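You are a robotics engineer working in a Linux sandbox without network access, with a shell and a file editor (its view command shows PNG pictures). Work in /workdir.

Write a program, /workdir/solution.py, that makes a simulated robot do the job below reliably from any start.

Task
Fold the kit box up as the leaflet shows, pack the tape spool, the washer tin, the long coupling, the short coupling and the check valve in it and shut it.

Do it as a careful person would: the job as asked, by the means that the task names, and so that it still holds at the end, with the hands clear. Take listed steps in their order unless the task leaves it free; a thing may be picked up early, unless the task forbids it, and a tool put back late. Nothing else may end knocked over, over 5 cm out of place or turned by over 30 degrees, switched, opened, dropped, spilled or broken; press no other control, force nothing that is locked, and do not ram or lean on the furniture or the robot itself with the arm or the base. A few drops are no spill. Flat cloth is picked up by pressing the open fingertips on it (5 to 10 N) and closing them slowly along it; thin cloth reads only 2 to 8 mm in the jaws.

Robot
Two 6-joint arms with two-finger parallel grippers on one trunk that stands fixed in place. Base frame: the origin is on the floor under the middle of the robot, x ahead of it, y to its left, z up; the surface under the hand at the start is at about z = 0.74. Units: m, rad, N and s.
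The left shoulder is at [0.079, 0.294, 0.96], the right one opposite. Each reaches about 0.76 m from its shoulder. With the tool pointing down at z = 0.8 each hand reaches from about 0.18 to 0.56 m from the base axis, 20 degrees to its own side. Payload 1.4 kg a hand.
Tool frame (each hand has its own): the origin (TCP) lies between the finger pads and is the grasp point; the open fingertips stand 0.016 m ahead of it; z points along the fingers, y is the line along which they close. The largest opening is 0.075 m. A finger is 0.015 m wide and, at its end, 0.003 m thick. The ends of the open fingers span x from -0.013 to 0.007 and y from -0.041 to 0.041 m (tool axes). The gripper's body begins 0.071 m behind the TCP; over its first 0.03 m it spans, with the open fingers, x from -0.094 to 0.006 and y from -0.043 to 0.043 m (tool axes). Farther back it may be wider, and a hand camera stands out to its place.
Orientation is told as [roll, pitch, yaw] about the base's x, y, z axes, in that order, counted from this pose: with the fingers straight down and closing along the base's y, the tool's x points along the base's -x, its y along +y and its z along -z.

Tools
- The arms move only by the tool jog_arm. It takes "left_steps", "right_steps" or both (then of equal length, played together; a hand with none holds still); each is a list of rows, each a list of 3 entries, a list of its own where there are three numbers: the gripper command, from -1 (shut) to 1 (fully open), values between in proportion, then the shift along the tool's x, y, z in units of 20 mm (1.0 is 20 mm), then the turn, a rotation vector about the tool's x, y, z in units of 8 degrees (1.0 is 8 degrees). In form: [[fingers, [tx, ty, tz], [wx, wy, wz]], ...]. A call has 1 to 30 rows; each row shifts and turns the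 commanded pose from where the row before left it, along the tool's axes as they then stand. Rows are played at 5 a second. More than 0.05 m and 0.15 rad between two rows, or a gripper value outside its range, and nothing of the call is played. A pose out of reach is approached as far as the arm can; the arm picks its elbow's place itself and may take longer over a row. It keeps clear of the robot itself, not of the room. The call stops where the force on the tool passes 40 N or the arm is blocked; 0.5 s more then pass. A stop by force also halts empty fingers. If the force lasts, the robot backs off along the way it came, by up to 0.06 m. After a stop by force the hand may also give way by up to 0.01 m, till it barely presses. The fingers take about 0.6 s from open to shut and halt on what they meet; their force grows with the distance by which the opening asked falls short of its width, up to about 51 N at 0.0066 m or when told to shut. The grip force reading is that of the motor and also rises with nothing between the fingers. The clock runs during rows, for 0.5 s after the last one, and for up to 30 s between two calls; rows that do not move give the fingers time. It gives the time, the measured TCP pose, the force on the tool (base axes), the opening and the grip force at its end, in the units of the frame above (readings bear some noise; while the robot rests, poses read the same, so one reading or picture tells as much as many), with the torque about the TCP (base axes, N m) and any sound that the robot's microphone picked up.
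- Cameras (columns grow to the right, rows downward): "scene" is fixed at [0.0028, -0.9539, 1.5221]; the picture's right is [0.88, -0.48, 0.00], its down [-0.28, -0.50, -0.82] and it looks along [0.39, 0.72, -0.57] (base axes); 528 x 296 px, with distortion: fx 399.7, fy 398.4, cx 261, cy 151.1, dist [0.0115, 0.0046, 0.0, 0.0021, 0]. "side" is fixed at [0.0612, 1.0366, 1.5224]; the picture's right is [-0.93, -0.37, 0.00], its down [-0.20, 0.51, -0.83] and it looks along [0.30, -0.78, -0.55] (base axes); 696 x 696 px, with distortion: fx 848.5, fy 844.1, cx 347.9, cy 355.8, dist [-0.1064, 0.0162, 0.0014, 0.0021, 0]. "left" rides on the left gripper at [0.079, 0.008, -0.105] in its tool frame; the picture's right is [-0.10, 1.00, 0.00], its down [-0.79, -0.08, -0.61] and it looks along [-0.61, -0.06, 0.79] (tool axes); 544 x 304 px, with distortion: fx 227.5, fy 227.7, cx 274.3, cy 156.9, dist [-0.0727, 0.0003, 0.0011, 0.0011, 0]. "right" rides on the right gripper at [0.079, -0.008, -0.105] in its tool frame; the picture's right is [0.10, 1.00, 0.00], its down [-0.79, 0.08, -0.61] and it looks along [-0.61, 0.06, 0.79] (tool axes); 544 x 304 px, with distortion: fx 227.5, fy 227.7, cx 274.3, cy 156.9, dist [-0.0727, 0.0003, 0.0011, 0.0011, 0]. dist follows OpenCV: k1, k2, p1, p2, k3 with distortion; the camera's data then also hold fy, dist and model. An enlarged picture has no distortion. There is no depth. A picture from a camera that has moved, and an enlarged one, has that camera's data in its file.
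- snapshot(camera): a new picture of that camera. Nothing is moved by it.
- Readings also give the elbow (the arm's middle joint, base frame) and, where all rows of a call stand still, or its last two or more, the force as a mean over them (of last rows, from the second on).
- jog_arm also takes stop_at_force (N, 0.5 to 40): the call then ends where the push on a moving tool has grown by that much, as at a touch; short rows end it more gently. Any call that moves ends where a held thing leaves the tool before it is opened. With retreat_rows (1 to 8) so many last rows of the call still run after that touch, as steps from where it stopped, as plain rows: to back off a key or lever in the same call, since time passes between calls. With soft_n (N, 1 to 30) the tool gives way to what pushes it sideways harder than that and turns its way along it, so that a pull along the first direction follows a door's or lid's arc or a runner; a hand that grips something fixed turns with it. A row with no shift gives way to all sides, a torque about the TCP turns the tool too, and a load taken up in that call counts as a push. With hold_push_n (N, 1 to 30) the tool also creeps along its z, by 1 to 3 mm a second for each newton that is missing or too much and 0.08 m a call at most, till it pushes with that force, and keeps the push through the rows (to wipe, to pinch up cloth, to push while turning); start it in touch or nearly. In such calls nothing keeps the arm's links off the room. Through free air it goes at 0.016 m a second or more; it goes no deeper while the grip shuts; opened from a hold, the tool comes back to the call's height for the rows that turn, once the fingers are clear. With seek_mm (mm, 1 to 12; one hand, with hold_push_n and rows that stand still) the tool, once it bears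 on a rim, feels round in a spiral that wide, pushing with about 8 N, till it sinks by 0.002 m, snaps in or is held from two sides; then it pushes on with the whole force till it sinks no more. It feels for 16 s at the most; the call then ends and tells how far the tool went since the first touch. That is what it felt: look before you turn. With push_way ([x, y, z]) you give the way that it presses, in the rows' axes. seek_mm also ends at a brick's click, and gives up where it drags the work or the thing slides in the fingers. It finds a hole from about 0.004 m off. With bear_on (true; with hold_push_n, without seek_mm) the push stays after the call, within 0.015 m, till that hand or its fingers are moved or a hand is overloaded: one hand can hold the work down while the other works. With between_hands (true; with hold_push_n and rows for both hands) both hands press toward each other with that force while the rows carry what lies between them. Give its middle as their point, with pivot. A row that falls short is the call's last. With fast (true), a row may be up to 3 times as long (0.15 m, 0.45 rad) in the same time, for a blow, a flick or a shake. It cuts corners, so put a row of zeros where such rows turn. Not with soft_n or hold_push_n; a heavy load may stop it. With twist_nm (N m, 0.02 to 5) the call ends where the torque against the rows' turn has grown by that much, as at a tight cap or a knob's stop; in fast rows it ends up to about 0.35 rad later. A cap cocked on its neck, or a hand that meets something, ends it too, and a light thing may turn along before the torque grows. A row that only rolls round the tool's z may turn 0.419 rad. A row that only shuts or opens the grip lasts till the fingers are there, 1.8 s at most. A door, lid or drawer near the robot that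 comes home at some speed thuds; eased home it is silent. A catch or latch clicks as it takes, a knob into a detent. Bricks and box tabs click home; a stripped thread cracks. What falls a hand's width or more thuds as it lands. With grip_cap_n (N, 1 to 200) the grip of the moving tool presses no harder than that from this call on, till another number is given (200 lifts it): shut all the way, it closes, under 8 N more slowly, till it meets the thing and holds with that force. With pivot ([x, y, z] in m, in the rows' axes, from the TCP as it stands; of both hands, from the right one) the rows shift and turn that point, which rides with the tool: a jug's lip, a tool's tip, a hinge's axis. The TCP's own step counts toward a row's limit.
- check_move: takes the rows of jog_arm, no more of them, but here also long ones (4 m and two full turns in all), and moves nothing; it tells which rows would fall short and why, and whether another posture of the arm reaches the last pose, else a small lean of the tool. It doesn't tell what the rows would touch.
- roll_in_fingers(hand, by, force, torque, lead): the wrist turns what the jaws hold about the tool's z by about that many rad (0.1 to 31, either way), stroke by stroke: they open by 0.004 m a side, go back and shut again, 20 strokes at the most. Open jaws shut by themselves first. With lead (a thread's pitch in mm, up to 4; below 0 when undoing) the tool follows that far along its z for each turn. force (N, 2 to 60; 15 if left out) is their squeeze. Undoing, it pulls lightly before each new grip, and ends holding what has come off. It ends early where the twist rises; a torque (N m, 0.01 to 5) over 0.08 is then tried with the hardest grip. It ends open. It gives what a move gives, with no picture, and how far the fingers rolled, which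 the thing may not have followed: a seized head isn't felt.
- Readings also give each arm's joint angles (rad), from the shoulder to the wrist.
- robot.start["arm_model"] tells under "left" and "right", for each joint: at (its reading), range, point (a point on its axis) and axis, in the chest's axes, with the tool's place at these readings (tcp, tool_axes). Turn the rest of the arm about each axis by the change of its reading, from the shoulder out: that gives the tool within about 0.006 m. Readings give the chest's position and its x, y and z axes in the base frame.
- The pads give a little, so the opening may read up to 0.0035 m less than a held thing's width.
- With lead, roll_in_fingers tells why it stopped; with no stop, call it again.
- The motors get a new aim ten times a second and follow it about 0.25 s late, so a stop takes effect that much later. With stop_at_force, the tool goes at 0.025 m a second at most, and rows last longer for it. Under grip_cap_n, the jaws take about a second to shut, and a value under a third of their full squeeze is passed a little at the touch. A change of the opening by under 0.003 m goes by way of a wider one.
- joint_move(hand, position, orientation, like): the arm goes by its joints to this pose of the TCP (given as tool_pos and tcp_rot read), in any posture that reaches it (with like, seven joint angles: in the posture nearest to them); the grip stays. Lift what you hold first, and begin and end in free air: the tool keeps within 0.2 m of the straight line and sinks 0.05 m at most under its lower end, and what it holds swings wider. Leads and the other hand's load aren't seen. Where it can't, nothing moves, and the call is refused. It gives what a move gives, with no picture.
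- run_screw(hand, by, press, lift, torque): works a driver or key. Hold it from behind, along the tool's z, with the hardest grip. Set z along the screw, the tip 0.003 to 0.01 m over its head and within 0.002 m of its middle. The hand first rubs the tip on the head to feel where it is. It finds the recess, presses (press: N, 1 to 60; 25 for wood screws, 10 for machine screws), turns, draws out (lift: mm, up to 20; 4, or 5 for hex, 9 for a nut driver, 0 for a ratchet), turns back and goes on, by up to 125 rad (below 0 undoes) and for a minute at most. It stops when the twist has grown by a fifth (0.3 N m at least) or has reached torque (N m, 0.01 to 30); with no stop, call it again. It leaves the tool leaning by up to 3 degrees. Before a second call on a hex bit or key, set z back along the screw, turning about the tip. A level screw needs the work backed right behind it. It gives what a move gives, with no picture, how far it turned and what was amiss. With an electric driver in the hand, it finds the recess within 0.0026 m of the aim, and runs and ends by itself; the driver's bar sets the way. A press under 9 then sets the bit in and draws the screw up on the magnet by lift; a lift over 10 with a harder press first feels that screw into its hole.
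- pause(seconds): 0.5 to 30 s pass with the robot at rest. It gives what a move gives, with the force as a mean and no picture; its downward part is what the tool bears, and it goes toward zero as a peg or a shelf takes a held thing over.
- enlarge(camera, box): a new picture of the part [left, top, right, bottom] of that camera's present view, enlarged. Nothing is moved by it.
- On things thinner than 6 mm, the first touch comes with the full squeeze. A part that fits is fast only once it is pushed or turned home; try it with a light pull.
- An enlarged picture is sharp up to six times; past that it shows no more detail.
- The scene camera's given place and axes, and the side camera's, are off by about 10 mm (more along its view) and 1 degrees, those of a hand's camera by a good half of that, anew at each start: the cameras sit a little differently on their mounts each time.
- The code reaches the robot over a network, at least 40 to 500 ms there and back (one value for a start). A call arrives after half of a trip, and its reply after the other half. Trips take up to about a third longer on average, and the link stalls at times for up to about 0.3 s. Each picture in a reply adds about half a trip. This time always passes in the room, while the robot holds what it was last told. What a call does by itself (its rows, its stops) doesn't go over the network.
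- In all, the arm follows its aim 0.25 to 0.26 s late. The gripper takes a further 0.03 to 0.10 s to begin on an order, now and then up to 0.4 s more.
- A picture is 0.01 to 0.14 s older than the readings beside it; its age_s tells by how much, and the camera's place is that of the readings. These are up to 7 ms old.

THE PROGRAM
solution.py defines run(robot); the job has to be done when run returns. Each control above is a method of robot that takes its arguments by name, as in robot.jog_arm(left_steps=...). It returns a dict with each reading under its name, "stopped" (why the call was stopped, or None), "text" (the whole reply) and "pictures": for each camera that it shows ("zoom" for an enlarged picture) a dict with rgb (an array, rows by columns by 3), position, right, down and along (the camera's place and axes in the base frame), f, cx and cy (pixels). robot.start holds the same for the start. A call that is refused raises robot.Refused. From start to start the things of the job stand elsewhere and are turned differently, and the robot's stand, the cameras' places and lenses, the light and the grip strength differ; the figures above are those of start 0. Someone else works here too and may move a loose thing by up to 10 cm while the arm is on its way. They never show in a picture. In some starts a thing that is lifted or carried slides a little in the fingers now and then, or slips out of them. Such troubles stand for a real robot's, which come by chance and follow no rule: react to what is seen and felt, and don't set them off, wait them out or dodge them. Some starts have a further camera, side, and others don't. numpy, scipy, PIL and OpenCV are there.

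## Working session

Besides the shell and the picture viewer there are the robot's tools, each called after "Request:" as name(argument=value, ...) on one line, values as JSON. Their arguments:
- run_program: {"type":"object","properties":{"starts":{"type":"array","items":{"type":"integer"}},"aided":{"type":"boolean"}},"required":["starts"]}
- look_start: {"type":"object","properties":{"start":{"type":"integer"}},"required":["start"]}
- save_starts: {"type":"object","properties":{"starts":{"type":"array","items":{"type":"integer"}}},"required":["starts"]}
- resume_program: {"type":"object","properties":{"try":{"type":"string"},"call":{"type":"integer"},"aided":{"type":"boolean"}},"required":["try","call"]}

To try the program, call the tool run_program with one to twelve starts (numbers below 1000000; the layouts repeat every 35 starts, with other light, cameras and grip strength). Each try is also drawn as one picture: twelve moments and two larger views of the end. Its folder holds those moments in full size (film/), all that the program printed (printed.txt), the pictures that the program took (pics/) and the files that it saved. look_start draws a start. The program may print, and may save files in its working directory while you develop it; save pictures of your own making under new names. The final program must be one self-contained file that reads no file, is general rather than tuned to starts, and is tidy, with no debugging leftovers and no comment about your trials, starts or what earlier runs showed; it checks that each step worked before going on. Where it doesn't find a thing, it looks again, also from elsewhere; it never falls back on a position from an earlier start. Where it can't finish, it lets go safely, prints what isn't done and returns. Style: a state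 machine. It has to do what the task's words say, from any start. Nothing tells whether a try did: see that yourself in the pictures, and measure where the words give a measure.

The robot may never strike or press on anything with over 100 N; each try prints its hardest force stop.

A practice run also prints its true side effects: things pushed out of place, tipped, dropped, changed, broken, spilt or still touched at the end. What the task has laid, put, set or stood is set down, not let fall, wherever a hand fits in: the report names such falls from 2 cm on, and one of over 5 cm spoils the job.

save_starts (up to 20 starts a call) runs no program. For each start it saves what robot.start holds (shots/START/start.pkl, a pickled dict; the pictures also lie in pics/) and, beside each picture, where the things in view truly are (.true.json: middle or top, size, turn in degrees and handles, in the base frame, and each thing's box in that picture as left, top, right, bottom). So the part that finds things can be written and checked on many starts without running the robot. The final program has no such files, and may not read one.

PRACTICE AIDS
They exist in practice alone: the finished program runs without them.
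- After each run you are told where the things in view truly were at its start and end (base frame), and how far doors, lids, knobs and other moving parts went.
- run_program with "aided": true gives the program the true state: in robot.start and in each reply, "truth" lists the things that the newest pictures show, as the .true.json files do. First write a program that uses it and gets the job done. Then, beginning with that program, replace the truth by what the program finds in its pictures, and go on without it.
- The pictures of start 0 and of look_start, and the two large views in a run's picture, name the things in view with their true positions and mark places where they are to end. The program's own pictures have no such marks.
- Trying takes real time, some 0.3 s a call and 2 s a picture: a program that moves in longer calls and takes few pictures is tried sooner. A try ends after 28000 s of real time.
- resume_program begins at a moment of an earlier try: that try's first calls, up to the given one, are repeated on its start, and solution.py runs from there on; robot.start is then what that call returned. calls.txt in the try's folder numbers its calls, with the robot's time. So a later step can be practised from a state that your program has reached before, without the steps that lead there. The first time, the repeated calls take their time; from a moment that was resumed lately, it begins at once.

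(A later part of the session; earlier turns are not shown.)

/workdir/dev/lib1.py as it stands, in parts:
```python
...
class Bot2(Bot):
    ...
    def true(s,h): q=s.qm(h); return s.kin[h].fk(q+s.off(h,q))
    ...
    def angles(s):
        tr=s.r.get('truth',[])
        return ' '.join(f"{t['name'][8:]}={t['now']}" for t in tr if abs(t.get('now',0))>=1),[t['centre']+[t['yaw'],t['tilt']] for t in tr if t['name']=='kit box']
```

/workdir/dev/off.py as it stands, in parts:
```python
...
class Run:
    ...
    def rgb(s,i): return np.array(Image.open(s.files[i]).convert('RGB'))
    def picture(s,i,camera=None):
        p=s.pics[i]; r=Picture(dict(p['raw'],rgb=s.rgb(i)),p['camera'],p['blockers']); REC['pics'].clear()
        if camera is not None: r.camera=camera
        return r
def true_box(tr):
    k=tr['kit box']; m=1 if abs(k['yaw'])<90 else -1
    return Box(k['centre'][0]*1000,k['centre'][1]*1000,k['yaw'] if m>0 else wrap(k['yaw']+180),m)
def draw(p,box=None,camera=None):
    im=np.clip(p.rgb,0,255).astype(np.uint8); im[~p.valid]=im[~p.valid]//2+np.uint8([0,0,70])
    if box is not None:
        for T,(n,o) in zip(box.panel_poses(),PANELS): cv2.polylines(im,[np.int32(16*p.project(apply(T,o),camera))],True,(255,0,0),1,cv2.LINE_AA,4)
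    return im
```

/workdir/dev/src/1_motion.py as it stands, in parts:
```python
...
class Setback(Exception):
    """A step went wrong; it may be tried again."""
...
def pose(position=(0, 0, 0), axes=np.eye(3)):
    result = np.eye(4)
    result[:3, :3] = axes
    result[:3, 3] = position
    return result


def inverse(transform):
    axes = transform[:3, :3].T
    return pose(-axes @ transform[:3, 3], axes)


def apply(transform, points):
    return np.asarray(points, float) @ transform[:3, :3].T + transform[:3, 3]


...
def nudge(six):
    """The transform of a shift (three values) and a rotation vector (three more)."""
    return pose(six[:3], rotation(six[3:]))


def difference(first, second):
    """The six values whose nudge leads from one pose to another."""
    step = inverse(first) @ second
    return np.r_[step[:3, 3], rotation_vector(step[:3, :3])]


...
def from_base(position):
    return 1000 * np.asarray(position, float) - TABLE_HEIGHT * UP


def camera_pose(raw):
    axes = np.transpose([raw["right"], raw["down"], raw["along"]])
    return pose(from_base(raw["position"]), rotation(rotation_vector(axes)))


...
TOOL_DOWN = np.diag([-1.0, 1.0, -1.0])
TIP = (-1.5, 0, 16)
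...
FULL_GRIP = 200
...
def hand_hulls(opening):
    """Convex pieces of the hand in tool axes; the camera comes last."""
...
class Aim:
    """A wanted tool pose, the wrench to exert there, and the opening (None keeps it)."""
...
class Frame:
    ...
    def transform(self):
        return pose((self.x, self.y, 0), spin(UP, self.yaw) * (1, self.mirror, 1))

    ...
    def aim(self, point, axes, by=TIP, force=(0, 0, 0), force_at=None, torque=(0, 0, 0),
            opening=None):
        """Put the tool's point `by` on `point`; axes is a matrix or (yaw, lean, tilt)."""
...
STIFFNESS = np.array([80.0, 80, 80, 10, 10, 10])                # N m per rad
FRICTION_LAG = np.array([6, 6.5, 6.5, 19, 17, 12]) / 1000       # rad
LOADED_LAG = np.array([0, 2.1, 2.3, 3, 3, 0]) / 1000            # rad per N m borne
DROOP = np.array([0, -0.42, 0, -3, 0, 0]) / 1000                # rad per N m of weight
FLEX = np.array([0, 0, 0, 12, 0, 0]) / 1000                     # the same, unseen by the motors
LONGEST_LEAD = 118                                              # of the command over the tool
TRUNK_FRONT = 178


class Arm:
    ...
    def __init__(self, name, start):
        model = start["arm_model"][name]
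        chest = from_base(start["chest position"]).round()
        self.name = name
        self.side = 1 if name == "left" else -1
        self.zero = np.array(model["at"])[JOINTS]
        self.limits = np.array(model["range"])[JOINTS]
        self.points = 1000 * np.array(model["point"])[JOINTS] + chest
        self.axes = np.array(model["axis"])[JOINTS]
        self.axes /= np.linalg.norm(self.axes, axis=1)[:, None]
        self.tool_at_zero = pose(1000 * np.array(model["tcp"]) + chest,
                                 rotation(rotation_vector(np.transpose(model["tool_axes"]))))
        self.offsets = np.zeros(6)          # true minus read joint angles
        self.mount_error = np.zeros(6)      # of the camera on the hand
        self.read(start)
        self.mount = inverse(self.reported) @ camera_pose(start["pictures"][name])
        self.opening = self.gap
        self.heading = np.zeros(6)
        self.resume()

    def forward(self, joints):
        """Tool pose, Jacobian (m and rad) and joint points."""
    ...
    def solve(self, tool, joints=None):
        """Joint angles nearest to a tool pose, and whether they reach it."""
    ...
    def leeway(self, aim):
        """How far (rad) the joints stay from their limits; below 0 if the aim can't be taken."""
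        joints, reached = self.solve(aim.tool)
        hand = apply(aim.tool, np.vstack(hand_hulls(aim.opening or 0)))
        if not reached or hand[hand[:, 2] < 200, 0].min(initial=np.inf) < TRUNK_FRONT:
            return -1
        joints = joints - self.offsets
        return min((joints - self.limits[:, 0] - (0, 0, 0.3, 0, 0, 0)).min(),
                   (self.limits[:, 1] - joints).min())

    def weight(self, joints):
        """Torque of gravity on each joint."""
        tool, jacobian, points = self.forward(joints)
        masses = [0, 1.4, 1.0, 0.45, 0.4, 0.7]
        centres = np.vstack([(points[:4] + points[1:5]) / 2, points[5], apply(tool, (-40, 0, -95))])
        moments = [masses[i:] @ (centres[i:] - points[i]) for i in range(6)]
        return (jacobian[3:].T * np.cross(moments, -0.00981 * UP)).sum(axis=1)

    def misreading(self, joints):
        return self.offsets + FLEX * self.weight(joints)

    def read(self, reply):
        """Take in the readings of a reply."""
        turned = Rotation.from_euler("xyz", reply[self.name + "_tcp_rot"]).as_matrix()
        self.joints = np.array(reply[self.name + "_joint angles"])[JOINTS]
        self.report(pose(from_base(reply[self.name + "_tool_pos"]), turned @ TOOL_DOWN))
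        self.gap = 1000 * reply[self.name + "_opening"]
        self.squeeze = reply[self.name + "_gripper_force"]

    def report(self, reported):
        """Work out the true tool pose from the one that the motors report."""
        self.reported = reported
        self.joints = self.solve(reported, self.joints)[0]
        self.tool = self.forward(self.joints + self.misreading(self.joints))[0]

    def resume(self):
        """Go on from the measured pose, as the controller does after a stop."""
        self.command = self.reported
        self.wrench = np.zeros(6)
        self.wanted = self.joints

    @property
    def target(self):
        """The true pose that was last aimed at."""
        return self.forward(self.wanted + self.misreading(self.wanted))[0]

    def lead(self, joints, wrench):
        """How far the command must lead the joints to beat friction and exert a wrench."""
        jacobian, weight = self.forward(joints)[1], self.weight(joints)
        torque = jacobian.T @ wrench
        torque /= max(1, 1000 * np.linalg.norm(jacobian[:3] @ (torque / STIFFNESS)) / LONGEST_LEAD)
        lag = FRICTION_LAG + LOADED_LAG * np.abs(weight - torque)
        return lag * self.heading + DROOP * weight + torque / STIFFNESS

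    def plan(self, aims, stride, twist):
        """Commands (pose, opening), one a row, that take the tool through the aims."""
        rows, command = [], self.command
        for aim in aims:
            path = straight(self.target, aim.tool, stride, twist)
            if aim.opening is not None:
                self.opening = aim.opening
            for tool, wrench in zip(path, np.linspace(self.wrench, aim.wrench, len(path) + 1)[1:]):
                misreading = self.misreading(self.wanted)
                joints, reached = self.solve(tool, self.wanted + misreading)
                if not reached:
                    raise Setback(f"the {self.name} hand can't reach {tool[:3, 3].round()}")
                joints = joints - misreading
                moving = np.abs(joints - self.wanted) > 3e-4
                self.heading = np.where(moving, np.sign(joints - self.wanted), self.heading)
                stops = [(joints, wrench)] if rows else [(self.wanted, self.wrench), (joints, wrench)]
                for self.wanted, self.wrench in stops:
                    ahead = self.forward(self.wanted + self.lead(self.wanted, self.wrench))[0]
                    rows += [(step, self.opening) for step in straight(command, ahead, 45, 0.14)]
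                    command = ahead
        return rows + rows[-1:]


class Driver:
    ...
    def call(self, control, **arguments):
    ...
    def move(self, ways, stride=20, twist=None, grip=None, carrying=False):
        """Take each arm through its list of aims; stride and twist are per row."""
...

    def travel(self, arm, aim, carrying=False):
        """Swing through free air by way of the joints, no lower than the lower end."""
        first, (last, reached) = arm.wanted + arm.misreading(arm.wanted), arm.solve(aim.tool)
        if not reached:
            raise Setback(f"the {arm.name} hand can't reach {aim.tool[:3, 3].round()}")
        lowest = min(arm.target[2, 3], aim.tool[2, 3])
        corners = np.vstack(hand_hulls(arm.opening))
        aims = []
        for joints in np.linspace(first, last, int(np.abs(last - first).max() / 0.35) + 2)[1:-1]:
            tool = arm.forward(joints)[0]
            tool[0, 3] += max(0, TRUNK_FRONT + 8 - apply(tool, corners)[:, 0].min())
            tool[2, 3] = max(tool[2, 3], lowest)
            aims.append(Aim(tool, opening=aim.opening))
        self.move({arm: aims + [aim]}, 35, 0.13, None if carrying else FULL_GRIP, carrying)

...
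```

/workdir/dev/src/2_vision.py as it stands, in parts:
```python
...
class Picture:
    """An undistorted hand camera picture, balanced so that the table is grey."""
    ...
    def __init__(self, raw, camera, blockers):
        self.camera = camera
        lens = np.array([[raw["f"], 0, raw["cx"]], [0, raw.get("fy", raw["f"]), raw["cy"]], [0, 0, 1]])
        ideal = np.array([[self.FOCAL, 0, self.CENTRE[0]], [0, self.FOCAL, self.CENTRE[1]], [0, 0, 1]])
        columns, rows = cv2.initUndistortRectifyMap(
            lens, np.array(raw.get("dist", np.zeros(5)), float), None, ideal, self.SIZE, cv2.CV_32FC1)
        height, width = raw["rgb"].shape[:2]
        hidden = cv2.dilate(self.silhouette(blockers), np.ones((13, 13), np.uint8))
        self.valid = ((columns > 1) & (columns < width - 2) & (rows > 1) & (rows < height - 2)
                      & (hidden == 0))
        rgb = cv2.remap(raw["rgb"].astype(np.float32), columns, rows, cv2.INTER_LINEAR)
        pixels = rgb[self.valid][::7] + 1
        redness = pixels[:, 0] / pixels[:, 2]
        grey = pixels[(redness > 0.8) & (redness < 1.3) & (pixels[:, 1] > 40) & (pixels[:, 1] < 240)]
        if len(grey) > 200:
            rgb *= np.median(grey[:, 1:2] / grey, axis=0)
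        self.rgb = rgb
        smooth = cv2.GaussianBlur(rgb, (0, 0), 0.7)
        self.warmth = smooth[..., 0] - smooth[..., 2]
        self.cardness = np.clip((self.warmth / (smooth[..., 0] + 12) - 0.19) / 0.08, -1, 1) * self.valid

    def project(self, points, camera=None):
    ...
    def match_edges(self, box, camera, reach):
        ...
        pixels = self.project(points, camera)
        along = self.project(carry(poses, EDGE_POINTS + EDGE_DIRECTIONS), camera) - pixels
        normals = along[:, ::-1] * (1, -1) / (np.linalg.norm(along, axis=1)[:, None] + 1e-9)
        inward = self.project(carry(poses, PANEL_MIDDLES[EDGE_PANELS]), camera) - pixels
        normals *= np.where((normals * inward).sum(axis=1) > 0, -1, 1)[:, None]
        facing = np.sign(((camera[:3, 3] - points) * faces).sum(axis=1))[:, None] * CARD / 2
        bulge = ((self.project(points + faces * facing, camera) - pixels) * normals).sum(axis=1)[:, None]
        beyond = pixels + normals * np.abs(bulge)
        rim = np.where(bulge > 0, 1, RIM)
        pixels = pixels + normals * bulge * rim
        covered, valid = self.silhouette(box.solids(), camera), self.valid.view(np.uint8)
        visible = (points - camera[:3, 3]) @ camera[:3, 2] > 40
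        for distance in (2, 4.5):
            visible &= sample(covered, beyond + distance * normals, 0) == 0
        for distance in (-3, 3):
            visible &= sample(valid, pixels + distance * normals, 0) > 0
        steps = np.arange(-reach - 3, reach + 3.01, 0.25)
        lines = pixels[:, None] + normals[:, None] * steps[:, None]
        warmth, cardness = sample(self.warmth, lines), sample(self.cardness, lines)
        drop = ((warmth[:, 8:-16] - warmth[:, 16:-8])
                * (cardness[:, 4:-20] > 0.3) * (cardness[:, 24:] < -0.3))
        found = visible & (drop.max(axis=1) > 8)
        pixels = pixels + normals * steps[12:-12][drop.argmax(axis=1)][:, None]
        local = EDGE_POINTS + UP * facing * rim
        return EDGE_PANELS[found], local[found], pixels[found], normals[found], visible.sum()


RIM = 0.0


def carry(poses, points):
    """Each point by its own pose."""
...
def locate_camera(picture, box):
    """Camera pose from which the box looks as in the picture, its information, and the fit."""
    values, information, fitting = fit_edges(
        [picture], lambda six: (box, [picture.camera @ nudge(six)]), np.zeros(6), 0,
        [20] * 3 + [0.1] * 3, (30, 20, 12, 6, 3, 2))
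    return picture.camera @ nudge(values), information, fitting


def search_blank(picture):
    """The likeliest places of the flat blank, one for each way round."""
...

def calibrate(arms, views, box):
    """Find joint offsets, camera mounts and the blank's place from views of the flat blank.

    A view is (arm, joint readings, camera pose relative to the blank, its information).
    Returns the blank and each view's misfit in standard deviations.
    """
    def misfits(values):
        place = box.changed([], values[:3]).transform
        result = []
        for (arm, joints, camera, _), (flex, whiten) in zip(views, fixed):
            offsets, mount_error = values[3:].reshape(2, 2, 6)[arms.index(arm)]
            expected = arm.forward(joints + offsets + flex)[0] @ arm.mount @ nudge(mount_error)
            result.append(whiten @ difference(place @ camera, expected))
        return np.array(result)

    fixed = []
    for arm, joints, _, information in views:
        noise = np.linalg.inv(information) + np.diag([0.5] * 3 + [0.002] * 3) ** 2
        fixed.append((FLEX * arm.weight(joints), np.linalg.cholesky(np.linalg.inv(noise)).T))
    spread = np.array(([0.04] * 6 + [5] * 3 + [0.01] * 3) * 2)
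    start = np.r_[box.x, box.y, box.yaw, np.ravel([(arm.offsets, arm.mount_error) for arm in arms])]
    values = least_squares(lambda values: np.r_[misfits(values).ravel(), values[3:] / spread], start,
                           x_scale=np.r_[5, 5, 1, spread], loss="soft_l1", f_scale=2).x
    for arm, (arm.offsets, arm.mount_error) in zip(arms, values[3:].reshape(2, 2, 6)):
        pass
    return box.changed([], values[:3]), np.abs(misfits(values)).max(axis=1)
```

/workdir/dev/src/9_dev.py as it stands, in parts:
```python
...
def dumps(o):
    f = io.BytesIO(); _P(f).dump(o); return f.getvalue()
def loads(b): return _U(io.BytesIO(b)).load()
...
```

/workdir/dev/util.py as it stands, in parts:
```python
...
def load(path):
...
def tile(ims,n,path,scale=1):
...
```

```bash
cd /workdir; cat > /tmp/t8.py <<'E'
import sys; sys.path.insert(0,'/workdir/dev')
from off import *
D=[]
for n in (13,10,2,9,7,17):
    R=Run(f'061_start{n}')
    for a in R.job.driver.arms:
        prev=None
        for k,c in enumerate(R.calls):
            if c['name']!='jog_arm' or a.name+'_steps' not in c['args']: continue
            w=c['arms'][a.name]; a.read(c['r']); q=a.joints
            nxt=R.calls[k+1] if k+1<len(R.calls) else c
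            if len(c['args'][a.name+'_steps'])<30 and prev is not None and not np.abs(w['wrench']).max():
                lead=(lambda:(setattr(a,'heading',w['heading']),a.lead(w['wanted'],w['wrench']))[1])()
                D.append(dict(n=n,h=a.name,d=w['heading'],w=a.weight(q),e=w['wanted']-q,lag=w['wanted']+lead-q,mv=q-prev,pic=nxt['name']=='snapshot',p=(a.forward(q)[0]-a.forward(w['wanted'])[0])[:3,3]))
            prev=q
for j in range(6):
    for s in (1,-1):
      for pic in (0,1):
        S=[x for x in D if x['d'][j]==s and x['mv'][j]*s>.02 and x['pic']==pic]
        if len(S)<5: continue
        y=np.array([x['lag'][j] for x in S])*1000; w=np.array([x['w'][j] for x in S]); e=np.array([x['e'][j] for x in S])*1000; m=np.array([min(.4,abs(x['mv'][j])) for x in S])
        A=np.c_[np.ones(len(S)),w-w.mean(),m]; c=np.linalg.lstsq(A,y,rcond=None)[0]
        print(j+1,s,pic,len(S),'w',w.mean().round(2),w.std().round(2),'lag',y.mean().round(1),'e',e.mean().round(1),e.std().round(1),'fit',c.round(1),(y-A@c).std().round(1))
P=np.array([x['p'] for x in D]); print(P.mean(0),P.std(0))
E
python /tmp/t8.py
```

```text
1 1 0 18 w 0.0 0.0 lag 2.8 e -3.2 4.3 fit [  9.4   0.  -22.8] 2.3
1 1 1 56 w 0.0 0.0 lag 2.8 e -3.2 4.9 fit [ 5.1  0.  -6.3] 4.9
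1 -1 0 24 w 0.0 0.0 lag -5.9 e 0.1 4.2 fit [-5.1  0.  -2. ] 4.2
1 -1 1 105 w 0.0 0.0 lag -6.0 e -0.0 3.9 fit [-7.3  0.   6.2] 3.8
2 1 0 30 w 10.75 1.17 lag 25.9 e 1.3 5.7 fit [24.1  2.1  8.9] 5.6
2 1 1 80 w 9.22 1.91 lag 23.4 e 1.4 5.2 fit [22.7  1.5  3.8] 5.2
2 -1 0 28 w 8.1 2.42 lag -28.4 e -1.5 5.7 fit [-26.5  -3.   -8.5] 5.5
2 -1 1 75 w 7.37 2.61 lag -26.2 e -1.1 5.1 fit [-26.3  -2.8   0.4] 5.0
3 1 0 47 w 4.85 0.28 lag 11.7 e -6.0 6.6 fit [ 8.4 -4.7 16.2] 6.3
3 1 1 72 w 5.43 0.25 lag 16.1 e -2.9 6.0 fit [15.6  2.9  1.8] 6.0
3 -1 0 18 w 5.11 0.18 lag -22.2 e -4.0 13.1 fit [ -9.2   6.9 -47.3] 11.2
3 -1 1 103 w 5.22 0.29 lag -22.0 e -3.5 8.9 fit [-20.2  -3.6  -8.8] 8.8
4 1 0 31 w 0.11 0.11 lag 21.3 e 2.3 5.1 fit [20.8  2.1  1.7] 5.1
4 1 1 87 w 0.15 0.24 lag 23.7 e 4.4 6.1 fit [23.6 -3.5  0.4] 6.1
4 -1 0 34 w 0.35 0.1 lag -24.2 e -3.0 10.4 fit [-35.2 -43.8  52.6] 8.8
4 -1 1 80 w 0.51 0.23 lag -24.4 e -2.3 5.8 fit [-23.   -7.4  -5.1] 5.8
5 1 0 19 w -0.04 0.03 lag 14.2 e -2.9 11.1 fit [ -2.6 277.4 255.7] 6.2
5 1 1 65 w -0.1 0.07 lag 20.2 e 2.9 9.8 fit [ 9.3 64.3 59.4] 8.2
5 -1 0 25 w -0.02 0.02 lag -18.2 e -1.1 3.3 fit [-21.9  -0.7  30.6] 3.2
5 -1 1 84 w 0.05 0.12 lag -19.6 e -2.3 3.8 fit [-16.9   0.4 -14.8] 3.4
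6 1 0 14 w -0.0 0.0 lag 16.6 e 4.6 5.1 fit [  6.2 619.5  29.2] 3.8
6 1 1 96 w -0.0 0.01 lag 18.0 e 6.0 5.6 fit [ 13.2 279.8  14.3] 5.3
6 -1 0 25 w 0.0 0.0 lag -21.5 e -9.5 5.5 fit [  23.8  447.6 -114.9] 4.1
6 -1 1 75 w 0.0 0.0 lag -18.4 e -6.4 4.1 fit [-14.7  59.6 -11.3] 3.7
[-1.144 -0.011 -1.076] [2.153 1.851 1.585]
```

```bash
cd /workdir; python - <<'E'
import re
p='dev/src/1_motion.py'; s=open(p).read()
s=s.replace('''FRICTION_LAG = np.array([6, 6.5, 6.5, 19, 17, 12]) / 1000       # rad''','''FRICTION_LAG = np.array([6, 6.5, 6.5, 21, 18, 16]) / 1000       # rad''')
s=s.replace('''FLEX = np.array([0, 0, 0, 12, 0, 0]) / 1000                     # the same, unseen by the motors
''','''FLEX = np.array([0, 0.5, 1, 6, 9, 0]) / 1000                    # the same, unseen by the motors
BACKLASH = np.array([2, 1.5, 0.5, 1.5, 3, 2]) / 1000            # rad
''')
s=s.replace('''        self.offsets = np.zeros(6)          # true minus read joint angles
        self.mount_error = np.zeros(6)      # of the camera on the hand
        self.read(start)
        self.mount = inverse(self.reported) @ camera_pose(start["pictures"][name])
        self.opening = self.gap
        self.heading = np.zeros(6)
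        self.resume()
''','''        self.offsets = np.zeros(6)          # true minus read joint angles
        self.footing = np.eye(4)            # true place of the whole arm
        self.heading = np.zeros(6)          # the way that each joint last turned
        self.read(start)
        self.stated_mount = inverse(self.reported) @ camera_pose(start["pictures"][name])
        self.mount = self.stated_mount      # of the camera on the hand
        self.opening = self.gap
        self.resume()
''')
s=s.replace('''        joints, reached = self.solve(aim.tool)
        hand = apply(aim.tool, np.vstack(hand_hulls(aim.opening or 0)))
        if not reached or hand[hand[:, 2] < 200, 0].min(initial=np.inf) < TRUNK_FRONT:
            return -1
        joints = joints - self.offsets
''','''        joints, reached = self.readings_for(aim.tool)
        hand = apply(aim.tool, np.vstack(hand_hulls(aim.opening or 0)))
        if not reached or hand[hand[:, 2] < 200, 0].min(initial=np.inf) < TRUNK_FRONT:
            return -1
''')
s=s.replace('''        return self.offsets + FLEX * self.weight(joints)

''','''        return self.offsets + FLEX * self.weight(joints)

    def true_pose(self, joints):
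        """Where the tool truly is when the motors read these angles."""
        return self.footing @ self.forward(joints + self.misreading(joints))[0]

    def readings_for(self, tool, near=None):
        """The readings at which the tool truly has a pose, and whether it can."""
        tool = inverse(self.footing) @ tool
        near = self.solve(tool)[0] if near is None else near
        misreading = self.misreading(near)
        joints, reached = self.solve(tool, near + misreading)
        return joints - misreading, reached

''')
s=s.replace('''        self.joints = self.solve(reported, self.joints)[0]
        self.tool = self.forward(self.joints + self.misreading(self.joints))[0]
''','''        self.joints = self.solve(reported, self.joints)[0] - BACKLASH * self.heading
        self.tool = self.true_pose(self.joints)
''')
s=s.replace('''        self.wrench = np.zeros(6)
        self.wanted = self.joints
''','''        self.wrench, self.trim = np.zeros(6), np.zeros(6)
        self.wanted = self.joints
''')
s=s.replace('''        return self.forward(self.wanted + self.misreading(self.wanted))[0]''','''        return self.true_pose(self.wanted)''')
s=s.replace('''        return lag * self.heading + DROOP * weight + torque / STIFFNESS''','''        return (lag + BACKLASH) * self.heading + self.trim + DROOP * weight + torque / STIFFNESS

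    def steer(self, way, least):
        """Note which joints are to turn by more than `least`, and which way."""
        heading = np.where(np.abs(way) > least, np.sign(way), self.heading)
        self.trim, self.heading = self.trim * (heading == self.heading), heading''')
s=s.replace('''                misreading = self.misreading(self.wanted)
                joints, reached = self.solve(tool, self.wanted + misreading)
                if not reached:
                    raise Setback(f"the {self.name} hand can't reach {tool[:3, 3].round()}")
                joints = joints - misreading
                moving = np.abs(joints - self.wanted) > 3e-4
                self.heading = np.where(moving, np.sign(joints - self.wanted), self.heading)
''','''                joints, reached = self.readings_for(tool, self.wanted)
                if not reached:
                    raise Setback(f"the {self.name} hand can't reach {tool[:3, 3].round()}")
                self.steer(joints - self.wanted, 3e-4)
''')
a=s.index('    def travel(self'); 
s=s[:a]+'''    def settle(self, arm):
        """In free air, adjust the command until the fingertips are where they were sent."""
        for _ in range(4):
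            if np.linalg.norm(apply(arm.tool, TIP) - apply(arm.target, TIP)) < 1.5:
                return
            miss = arm.wanted - arm.joints
            miss *= np.abs(miss) > np.array([2, 2, 2, 4, 5, 10]) / 1000
            arm.trim = arm.trim + np.clip(0.8 * miss, -0.012, 0.012)
            arm.steer(miss, 0)
            self.move({arm: [Aim(arm.target)]})

    def travel(self, arm, aim, carrying=False):
        """Swing through free air by way of the joints, no lower than the lower end."""
        last, reached = arm.readings_for(aim.tool)
        if not reached:
            raise Setback(f"the {arm.name} hand can't reach {aim.tool[:3, 3].round()}")
        lowest = min(arm.target[2, 3], aim.tool[2, 3])
        corners = np.vstack(hand_hulls(arm.opening))
        rows = max(np.abs(last - arm.wanted).max() / 0.09,
                   np.linalg.norm((aim.tool - arm.target)[:3, 3]) / 28)
        aims = []
        for phase in np.linspace(0, np.pi, int(rows) + 3)[1:-1]:
            tool = arm.true_pose(arm.wanted + (last - arm.wanted) * (1 - np.cos(phase)) / 2)
            tool[0, 3] += max(0, TRUNK_FRONT + 8 - apply(tool, corners)[:, 0].min())
            tool[2, 3] = max(tool[2, 3], lowest)
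            aims.append(Aim(tool, opening=aim.opening))
        self.move({arm: aims + [aim]}, 45, 0.14, None if carrying else FULL_GRIP, carrying)

    def photograph(self, arm):
        """A picture from the arm's hand camera."""
        raw = self.call("snapshot", camera=arm.name)["pictures"][arm.name]
        arm.report(camera_pose(raw) @ inverse(arm.stated_mount))
        other = self.other(arm)
        links = other.forward(other.joints)[2]
        cube = np.array(list(itertools.product((-38, 38), repeat=3)))
        blockers = ([apply(arm.tool, hull) for hull in hand_hulls(arm.gap)[:-3]]
                    + [apply(other.tool, hull) for hull in hand_hulls(other.gap)]
                    + [np.vstack([links[i] + cube, links[i + 1] + cube]) for i in (2, 3, 4)]
                    + [TRUNK])
        return Picture(raw, arm.tool @ arm.mount, blockers)

'''
s=s.replace('''TRUNK_FRONT = 178
''','''TRUNK_FRONT = 178
TRUNK = np.array(list(itertools.product((0, 168), (-350, 350), (60, 160))), float)
''')
open(p,'w').write(s)
E
cat > /tmp/v1.py <<'E'
import sys; sys.path.insert(0,'/workdir/dev')
from off import *
ims=[]
for n in (13,7,10):
    R=Run(f'061_start{n}'); L=[i for i in range(len(R.pics)) if R.hand(i)=='left']; Rr=[i for i in range(len(R.pics)) if R.hand(i)=='right']
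    k=[i for i in L if i<Rr[0]][-4:]; k2=[i for i in Rr if i<L[-1]][-4:]
    for i in (k[0],k[1],k2[0],k2[1]): ims.append(draw(R.picture(i)))
tile(ims,3,'/tmp/o.png')
E
python /tmp/v1.py; python - <<'E'
import json,glob,collections
c=collections.Counter()
for f in glob.glob('/workdir/shots/*/pics/*scene.true.json'):
    d=json.load(open(f)); d=d if isinstance(d,list) else d.get('things',d)
    for t in d: c[t['name']]+=1
print(c)
E
```

```text
Counter({'kit box': 20, 'tape spool': 20, 'kit box inside': 20, 'washer tin': 20, 'long coupling': 20, 'short coupling': 20, 'check valve': 20, 'kit box back wall': 19, 'kit box left back ear': 17, 'kit box left side': 16, 'kit box left lid wing': 16, 'kit box left front ear': 15, 'kit box front wall': 14, 'kit box lid': 14, 'kit box wall top': 12, 'kit box lid flap': 12, 'kit box inner wall': 11, 'kit box right back ear': 10, 'kit box right front ear': 8, 'kit box right side': 8, 'kit box right lid wing': 8})
```

View /tmp/o.png

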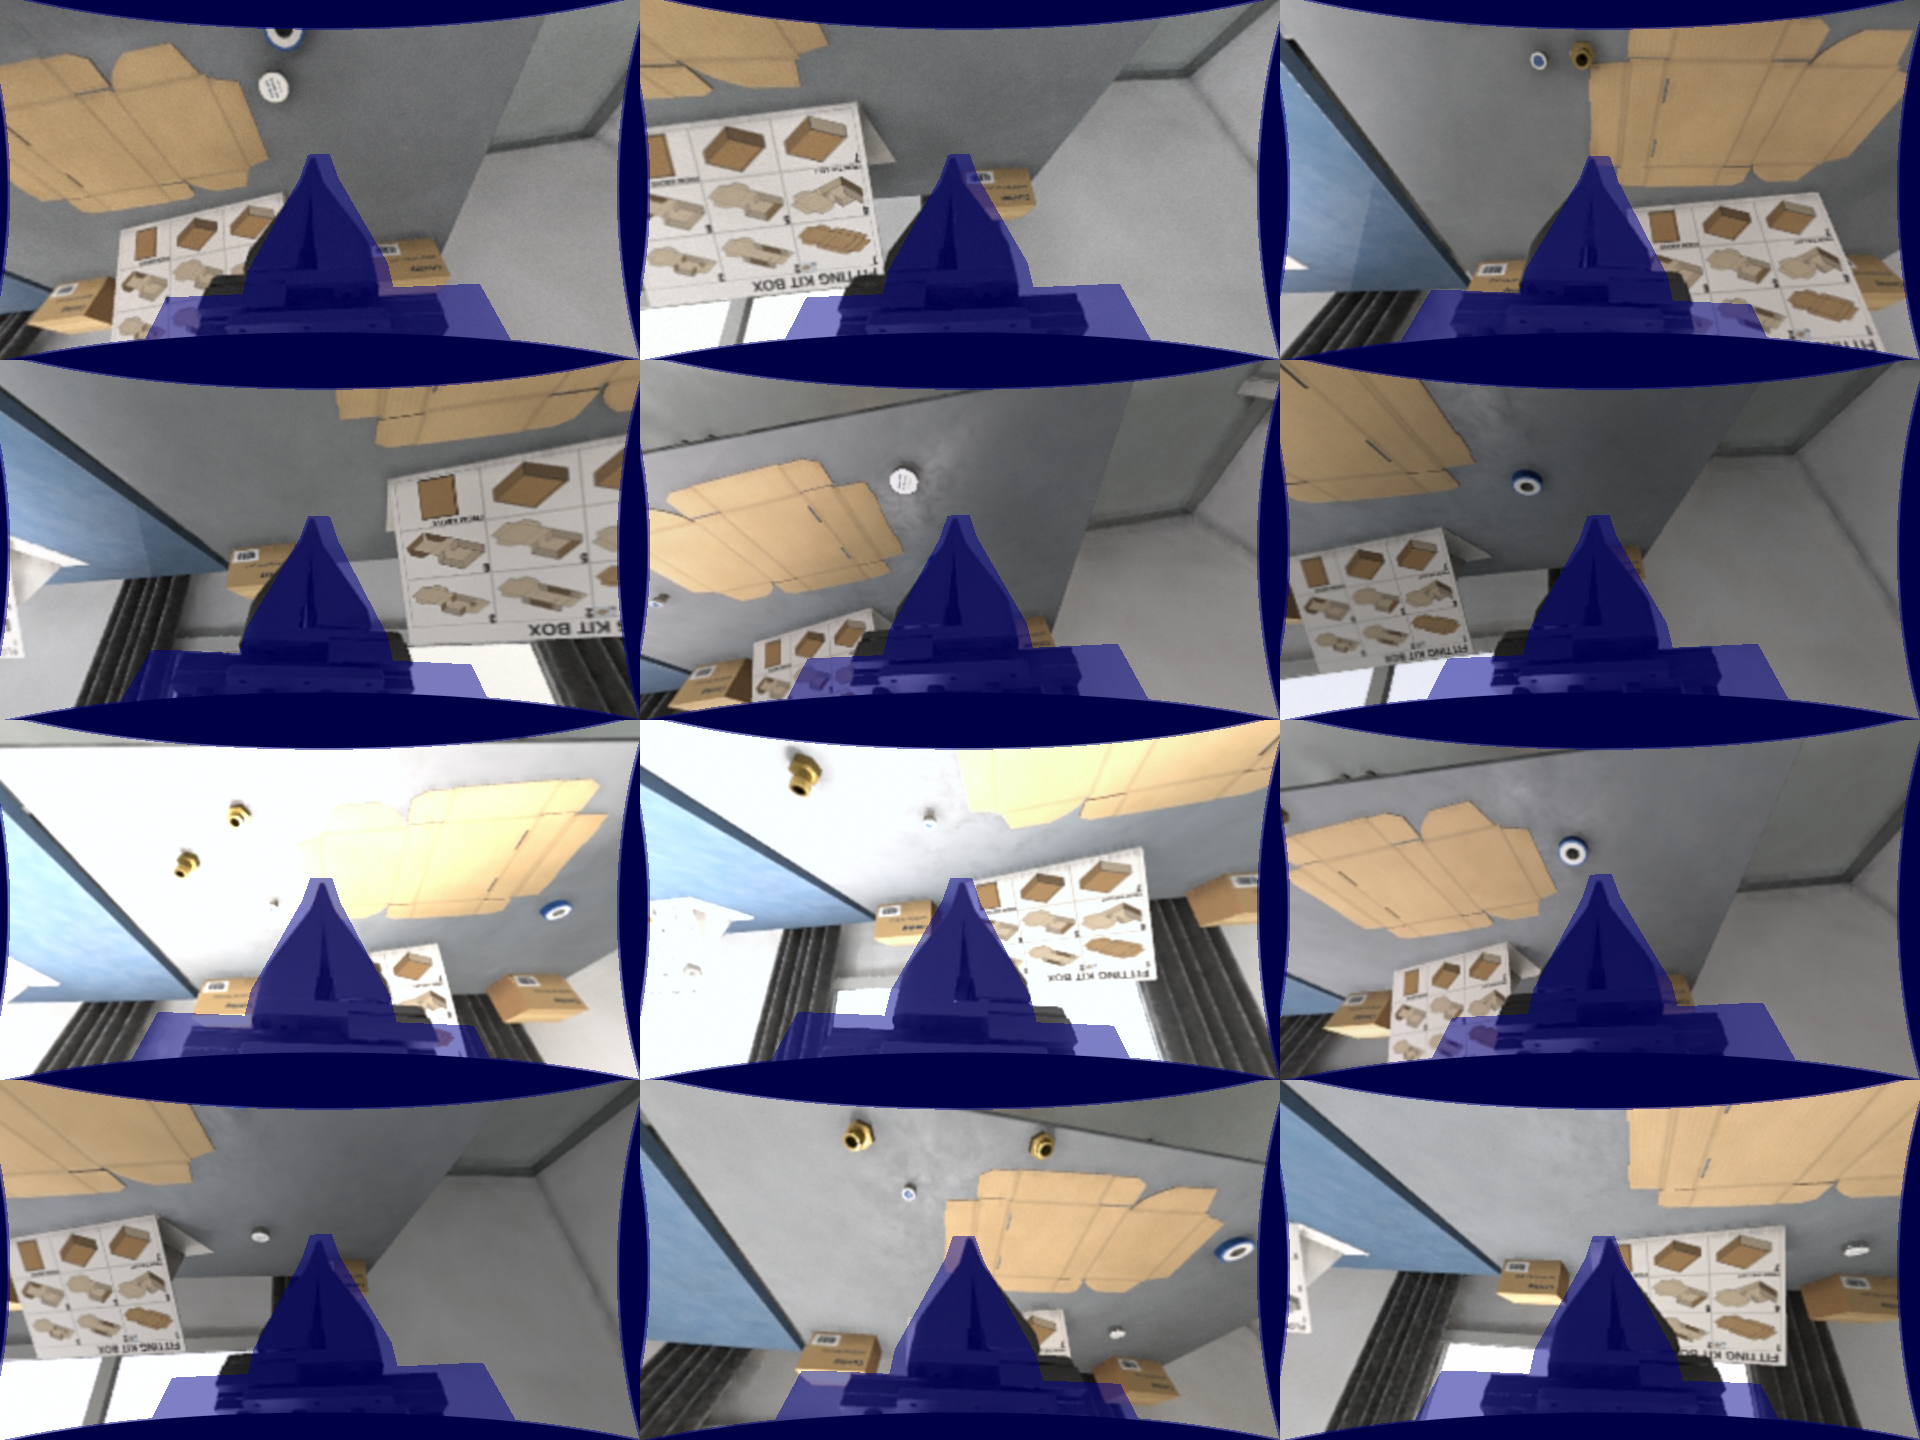

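```bash
cd /workdir; cat > /tmp/v2.py <<'E'
import sys; sys.path.insert(0,'/workdir/dev')
from off import *
ims=[]
for n in range(20):
    s=pickle.load(open(f'/workdir/shots/{n}/start.pkl','rb'))
    for h in ('left','right'):
        im=cv2.resize(s['pictures'][h]['rgb'],None,fx=.42,fy=.42,interpolation=cv2.INTER_AREA).copy(); cv2.putText(im,f'{n}{h[0]}',(3,14),0,.5,(255,0,0),1); ims.append(im)
tile(ims,8,'/tmp/o.png')
E
python /tmp/v2.py
```

```text
(no output)
```

View /tmp/o.png

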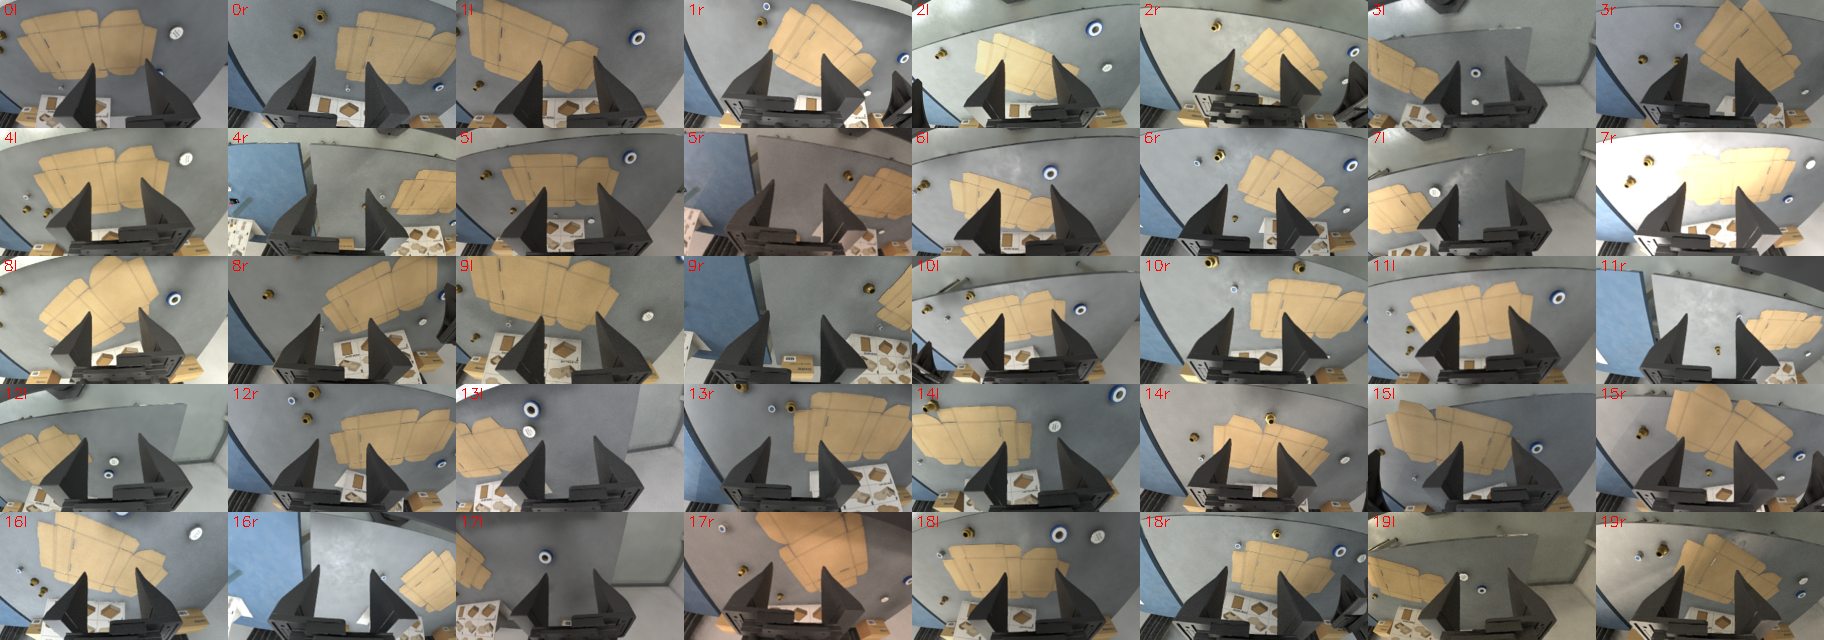

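```bash
cd /workdir; python - <<'E'
p='dev/src/2_vision.py'; s=open(p).read()
s=s.replace('''        rim = np.where(bulge > 0, 1, RIM)
        pixels = pixels + normals * bulge * rim
''','''        pixels = pixels + normals * np.maximum(bulge, 0)
''').replace("UP * facing * rim","UP * facing * (bulge > 0)").replace("RIM = 0.0\n\n\n","")
s=s.replace("np.ones((13, 13), np.uint8)","np.ones((13, 21), np.uint8)")
s=s.replace('''        self.cardness = np.clip((self.warmth / (smooth[..., 0] + 12) - 0.19) / 0.08, -1, 1) * self.valid
''','''        least = np.where(glaring.any(axis=2), 0.1, 0.19)
        self.cardness = (np.clip((self.warmth / (smooth[..., 0] + 12) - least) / 0.08, -1, 1)
                         * self.valid * np.where(glaring.all(axis=2), 0.35, 1))
''')
s=s.replace('''        pixels = rgb[self.valid][::7] + 1
''','''        glaring = rgb > 249
        pixels = rgb[self.valid][::7] + 1
''')
s=s.replace('''            rgb *= np.median(grey[:, 1:2] / grey, axis=0)
''','''            rgb = np.where(glaring.all(axis=2)[..., None], rgb, rgb * np.median(grey[:, 1:2] / grey, axis=0))
''')
a=s.index('def calibrate(')
s=s[:a]+'''def calibrate(arms, views):
    """Fit each arm's joint offsets, footing and camera mount to views of the flat blank.

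    A view is (arm, joint readings, blank, true camera pose, its information); the blanks'
    places are fitted too. Returns each view's misfit in standard deviations.
    """
    def adopt(scaled):
        values = usual + scaled * spread
        for arm, (offsets, footing, mount) in zip(arms, values[:36].reshape(2, 3, 6)):
            arm.offsets, arm.footing = offsets, nudge(footing)
            arm.mount = arm.stated_mount @ nudge(mount)
        for blank, place in zip(blanks, values[36:].reshape(-1, 3)):
            blank.x, blank.y, blank.yaw = place

    def misfits(scaled):
        adopt(scaled)
        return np.array([whiten @ difference(blank.transform @ relative,
                                             arm.true_pose(joints) @ arm.mount)
                         for arm, joints, blank, relative, whiten in fixed])

    jitter = np.diag([0.5] * 3 + [0.002] * 3) ** 2
    fixed = [(arm, joints, blank, inverse(blank.transform) @ camera,
              np.linalg.cholesky(np.linalg.inv(np.linalg.inv(information) + jitter)).T)
             for arm, joints, blank, camera, information in views]
    blanks = list(dict.fromkeys(view[2] for view in views))
    usual = np.concatenate([np.r_[np.zeros(8), -5, 0.003 * arm.side, -0.019, np.zeros(7)] for arm in arms]
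                           + [(blank.x, blank.y, blank.yaw) for blank in blanks])
    spread = np.array(([0.04] * 6 + [10, 8, 5, 0.004, 0.004, 0.01] + [5] * 3 + [0.01] * 3) * 2
                      + [100, 100, 30] * len(blanks))
    scaled = np.zeros(len(usual))
    for _ in range(3):
        miss = misfits(scaled).ravel()
        slopes = np.transpose([misfits(scaled + step / 1000).ravel() - miss
                               for step in np.eye(len(scaled))]) * 1000
        change, weights = None, np.ones(len(miss))
        for _ in range(8):
            change = -np.linalg.solve(slopes.T @ (slopes * weights[:, None]) + np.eye(len(scaled)),
                                      slopes.T @ (weights * miss) + scaled)
            weights = np.repeat(1 / (1 + ((miss + slopes @ change).reshape(-1, 6) ** 2).mean(axis=1) / 3), 6)
        scaled = scaled + change
    return np.abs(misfits(scaled)).max(axis=1)


'''
open(p,'w').write(s)
E
cat > /tmp/v3.py <<'E'
import sys; sys.path.insert(0,'/workdir/dev')
from off import *
import time
NAMES=['tape spool','washer tin','long coupling','short coupling','check valve']
OUT={}
for n in (13,7,10,2,9,17):
    R=Run(f'061_start{n}'); arms=R.job.driver.arms; views=[]; P=[]; blank=None
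    for a in arms: a.offsets=np.zeros(6); a.footing=np.eye(4); a.stated_mount=a.mount
    t0=time.time()
    for i,p in enumerate(R.pics):
        h=R.hand(i); a=[x for x in arms if x.name==h][0]; w=R.calls[p['call']]['arms'][h]
        if np.abs(w['wrench']).max()>0: break
        a.heading=w['heading']; a.read(R.calls[p['call']-1]['r']); a.report(camera_pose(p['raw'])@inverse(a.mount)); p['blockers'].append(TRUNK)
        pic=R.picture(i,a.tool@a.mount); P.append((a,a.joints,i))
        b,cam,info,fit=max([(b,*locate_camera(pic,b)) for b in search_blank(pic)],key=lambda e:e[-1])
        print(h[0]+'%d'%(fit*100),end=' ')
        if fit>.8:
            blank=blank or b
            if b.mirror==blank.mirror: views.append((a,a.joints,blank,blank.transform@inverse(b.transform)@cam,info))
    t1=time.time(); m=calibrate(arms,views); tb=true_box(R.pics[0]['truth'])
    print('\n',n,round(t1-t0),round(time.time()-t1,1),np.round([blank.x-tb.x,blank.y-tb.y,blank.yaw-tb.yaw],1),m.round().astype(int))
    OUT[n]=(blank,[(i,a.true_pose(q)@a.mount) for a,q,i in P],arms)
open('/tmp/cal2.pkl','wb').write(dumps(OUT))
E
python /tmp/v3.py
```

```text
l98 l98 l99 l98 l98 l100 l97 l99 l99 l100 l99 l100 l100 l100 l100 r97 r99 r99 r97 r99 r98 r97 r97 r97 r100 r98 r100 r96 r99 
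 13 12 1.6 [-7.7  2.4 -1.1] [1 2 1 1 1 1 1 2 2 1 2 1 1 1 2 1 1 1 1 2 1 1 1 1 1 1 2 2 1]
l97 l99 l100 l100 l100 l99 l98 l97 l98 l99 l96 l98 l97 l99 r73 r99 r62 r23 r98 r26 r47 r75 r99 r71 r75 r75 r99 r96 
 7 11 0.9 [ 4.6 14.8  1.1] [1 1 1 2 6 1 2 3 1 1 1 2 1 2 2 2 2 2 1]
l99 l100 l100 l100 l100 l98 l99 l55 l93 l99 l98 l100 l98 l97 l99 r99 r99 r100 r99 r99 r100 r97 r91 r99 r100 r100 r100 r100 r100 
 10 11 1.4 [ 3.5 -3.7 -0.8] [1 0 1 1 1 1 1 1 2 1 1 1 1 1 1 1 1 1 1 2 2 2 1 1 1 2 1 1]
l99 l99 l100 l100 l100 l99 l100 l100 l100 l100 l99 l98 l100 l100 l100 r91 r93 r97 r98 r98 r97 r98 r100 r89 r98 r100 r100 r100 
 2 11 1.3 [-15.3  -0.6  -0.1] [1 1 1 1 1 1 1 1 1 1 1 1 1 1 1 1 1 1 1 1 1 1 2 1 1 1 2 1]
l99 l98 l99 l100 l100 l98 l99 l99 l99 l100 l98 l99 l100 l98 l100 r99 r100 r100 r100 r100 r100 r100 r98 r98 r99 r98 r95 r100 r100 
 9 11 1.4 [-0.6  3.3  0.8] [1 1 1 2 1 1 1 1 1 1 1 1 1 1 2 1 1 1 1 1 1 2 3 1 1 1 1 2]
l96 l100 l100 l99 l99 l98 l100 l95 l100 l99 l97 l98 l46 l0 l100 r100 r99 r96 r96 r100 r98 r100 r98 r99 r97 r100 r28 r98 r100 
 17 11 1.2 [ 2.6 -0.1  0.9] [1 1 1 1 1 1 1 1 1 1 1 0 1 1 1 1 2 1 1 2 1 2 1 2 1]
```

```bash
cd /workdir; python - <<'E'
p='dev/src/2_vision.py'; s=open(p).read()
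s=s.replace('''        adopt(scaled)
        return np.array([whiten @ difference(blank.transform @ relative,
                                             arm.true_pose(joints) @ arm.mount)
                         for arm, joints, blank, relative, whiten in fixed])

''','''        adopt(scaled)
        rows = [whiten @ difference(blank.transform @ relative, arm.true_pose(joints) @ arm.mount)
                for arm, joints, blank, relative, whiten in fixed]
        # The world's axes are tied to the readings straight ahead of each shoulder.
        rows += [np.ravel([(arm.true_pose(joints) - arm.forward(joints)[0])[:3, 3] / 3
                           for joints in ahead]) for arm in arms]
        return np.array(rows)

    ahead = [arms[0].solve(pose((x, arms[0].points[0, 1], 60), TOOL_DOWN))[0] for x in (300, 450)]
''').replace("return np.abs(misfits(scaled)).max(axis=1)","return np.abs(misfits(scaled)[:len(views)]).max(axis=1)")
open(p,'w').write(s)
E
python /tmp/v3.py | grep '^ '
cat > /tmp/v4.py <<'E'
import sys; sys.path.insert(0,'/workdir/dev')
from off import *
NAMES=['tape spool','washer tin','long coupling','short coupling','check valve']
OUT=loads(open('/tmp/cal2.pkl','rb').read()); ims=[]
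for name in NAMES:
  for n in OUT:
    R=Run(f'061_start{n}'); c=from_base(R.pics[30]['truth'][name]['centre']) if len(R.pics)>30 else from_base(R.pics[-1]['truth'][name]['centre'])
    L=[]
    for i,cam in OUT[n][1]:
        seen=(c-cam[:3,3])@cam[:3,:3]; u=Picture.CENTRE+220*seen[:2]/seen[2]
        if seen[2]>0 and 40<u[0]<600 and 50<u[1]<200: L.append((np.linalg.norm(seen),i,cam,u,seen[2]))
    L.sort(key=lambda e:e[0])
    for d,i,cam,u,z in (L[0],L[min(3,len(L)-1)]):
        p=R.picture(i,cam); k=150/(80*220/z); M=np.array([[k,0,75-k*u[0]],[0,k,75-k*u[1]]])
        ims.append(np.clip(cv2.warpAffine(p.rgb,M,(150,150),flags=cv2.INTER_CUBIC),0,255).astype(np.uint8))
tile(ims,12,'/tmp/o.png')
E
python /tmp/v4.py
```

```text
 13 14 1.8 [-0.5  0.9 -0.3] [1 2 1 1 1 1 1 2 2 1 2 1 1 1 2 1 1 1 1 2 1 1 1 1 1 1 2 2 1]
 7 13 1.2 [-1.3  0.4  0.2] [1 1 1 2 6 1 2 3 1 1 1 2 1 2 2 2 2 2 1]
 10 13 2.4 [ 0.1 -1.  -0.4] [1 0 1 2 1 1 1 1 2 1 1 1 1 1 1 1 1 1 1 2 2 2 1 1 1 2 1 1]
 2 16 2.4 [-0.5  0.2 -0.2] [1 1 1 1 1 1 1 1 2 1 1 1 1 1 1 1 1 1 1 1 1 1 2 1 1 1 2 1]
 9 14 1.6 [-2.6  0.4  0.2] [1 1 1 2 2 1 1 1 1 1 1 1 1 1 2 1 1 1 1 1 1 2 3 1 1 1 1 2]
 17 11 1.4 [-1.4 -0.4  0.3] [1 1 1 1 1 1 1 1 1 1 1 1 1 1 1 1 1 1 1 2 1 2 1 2 1]
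```

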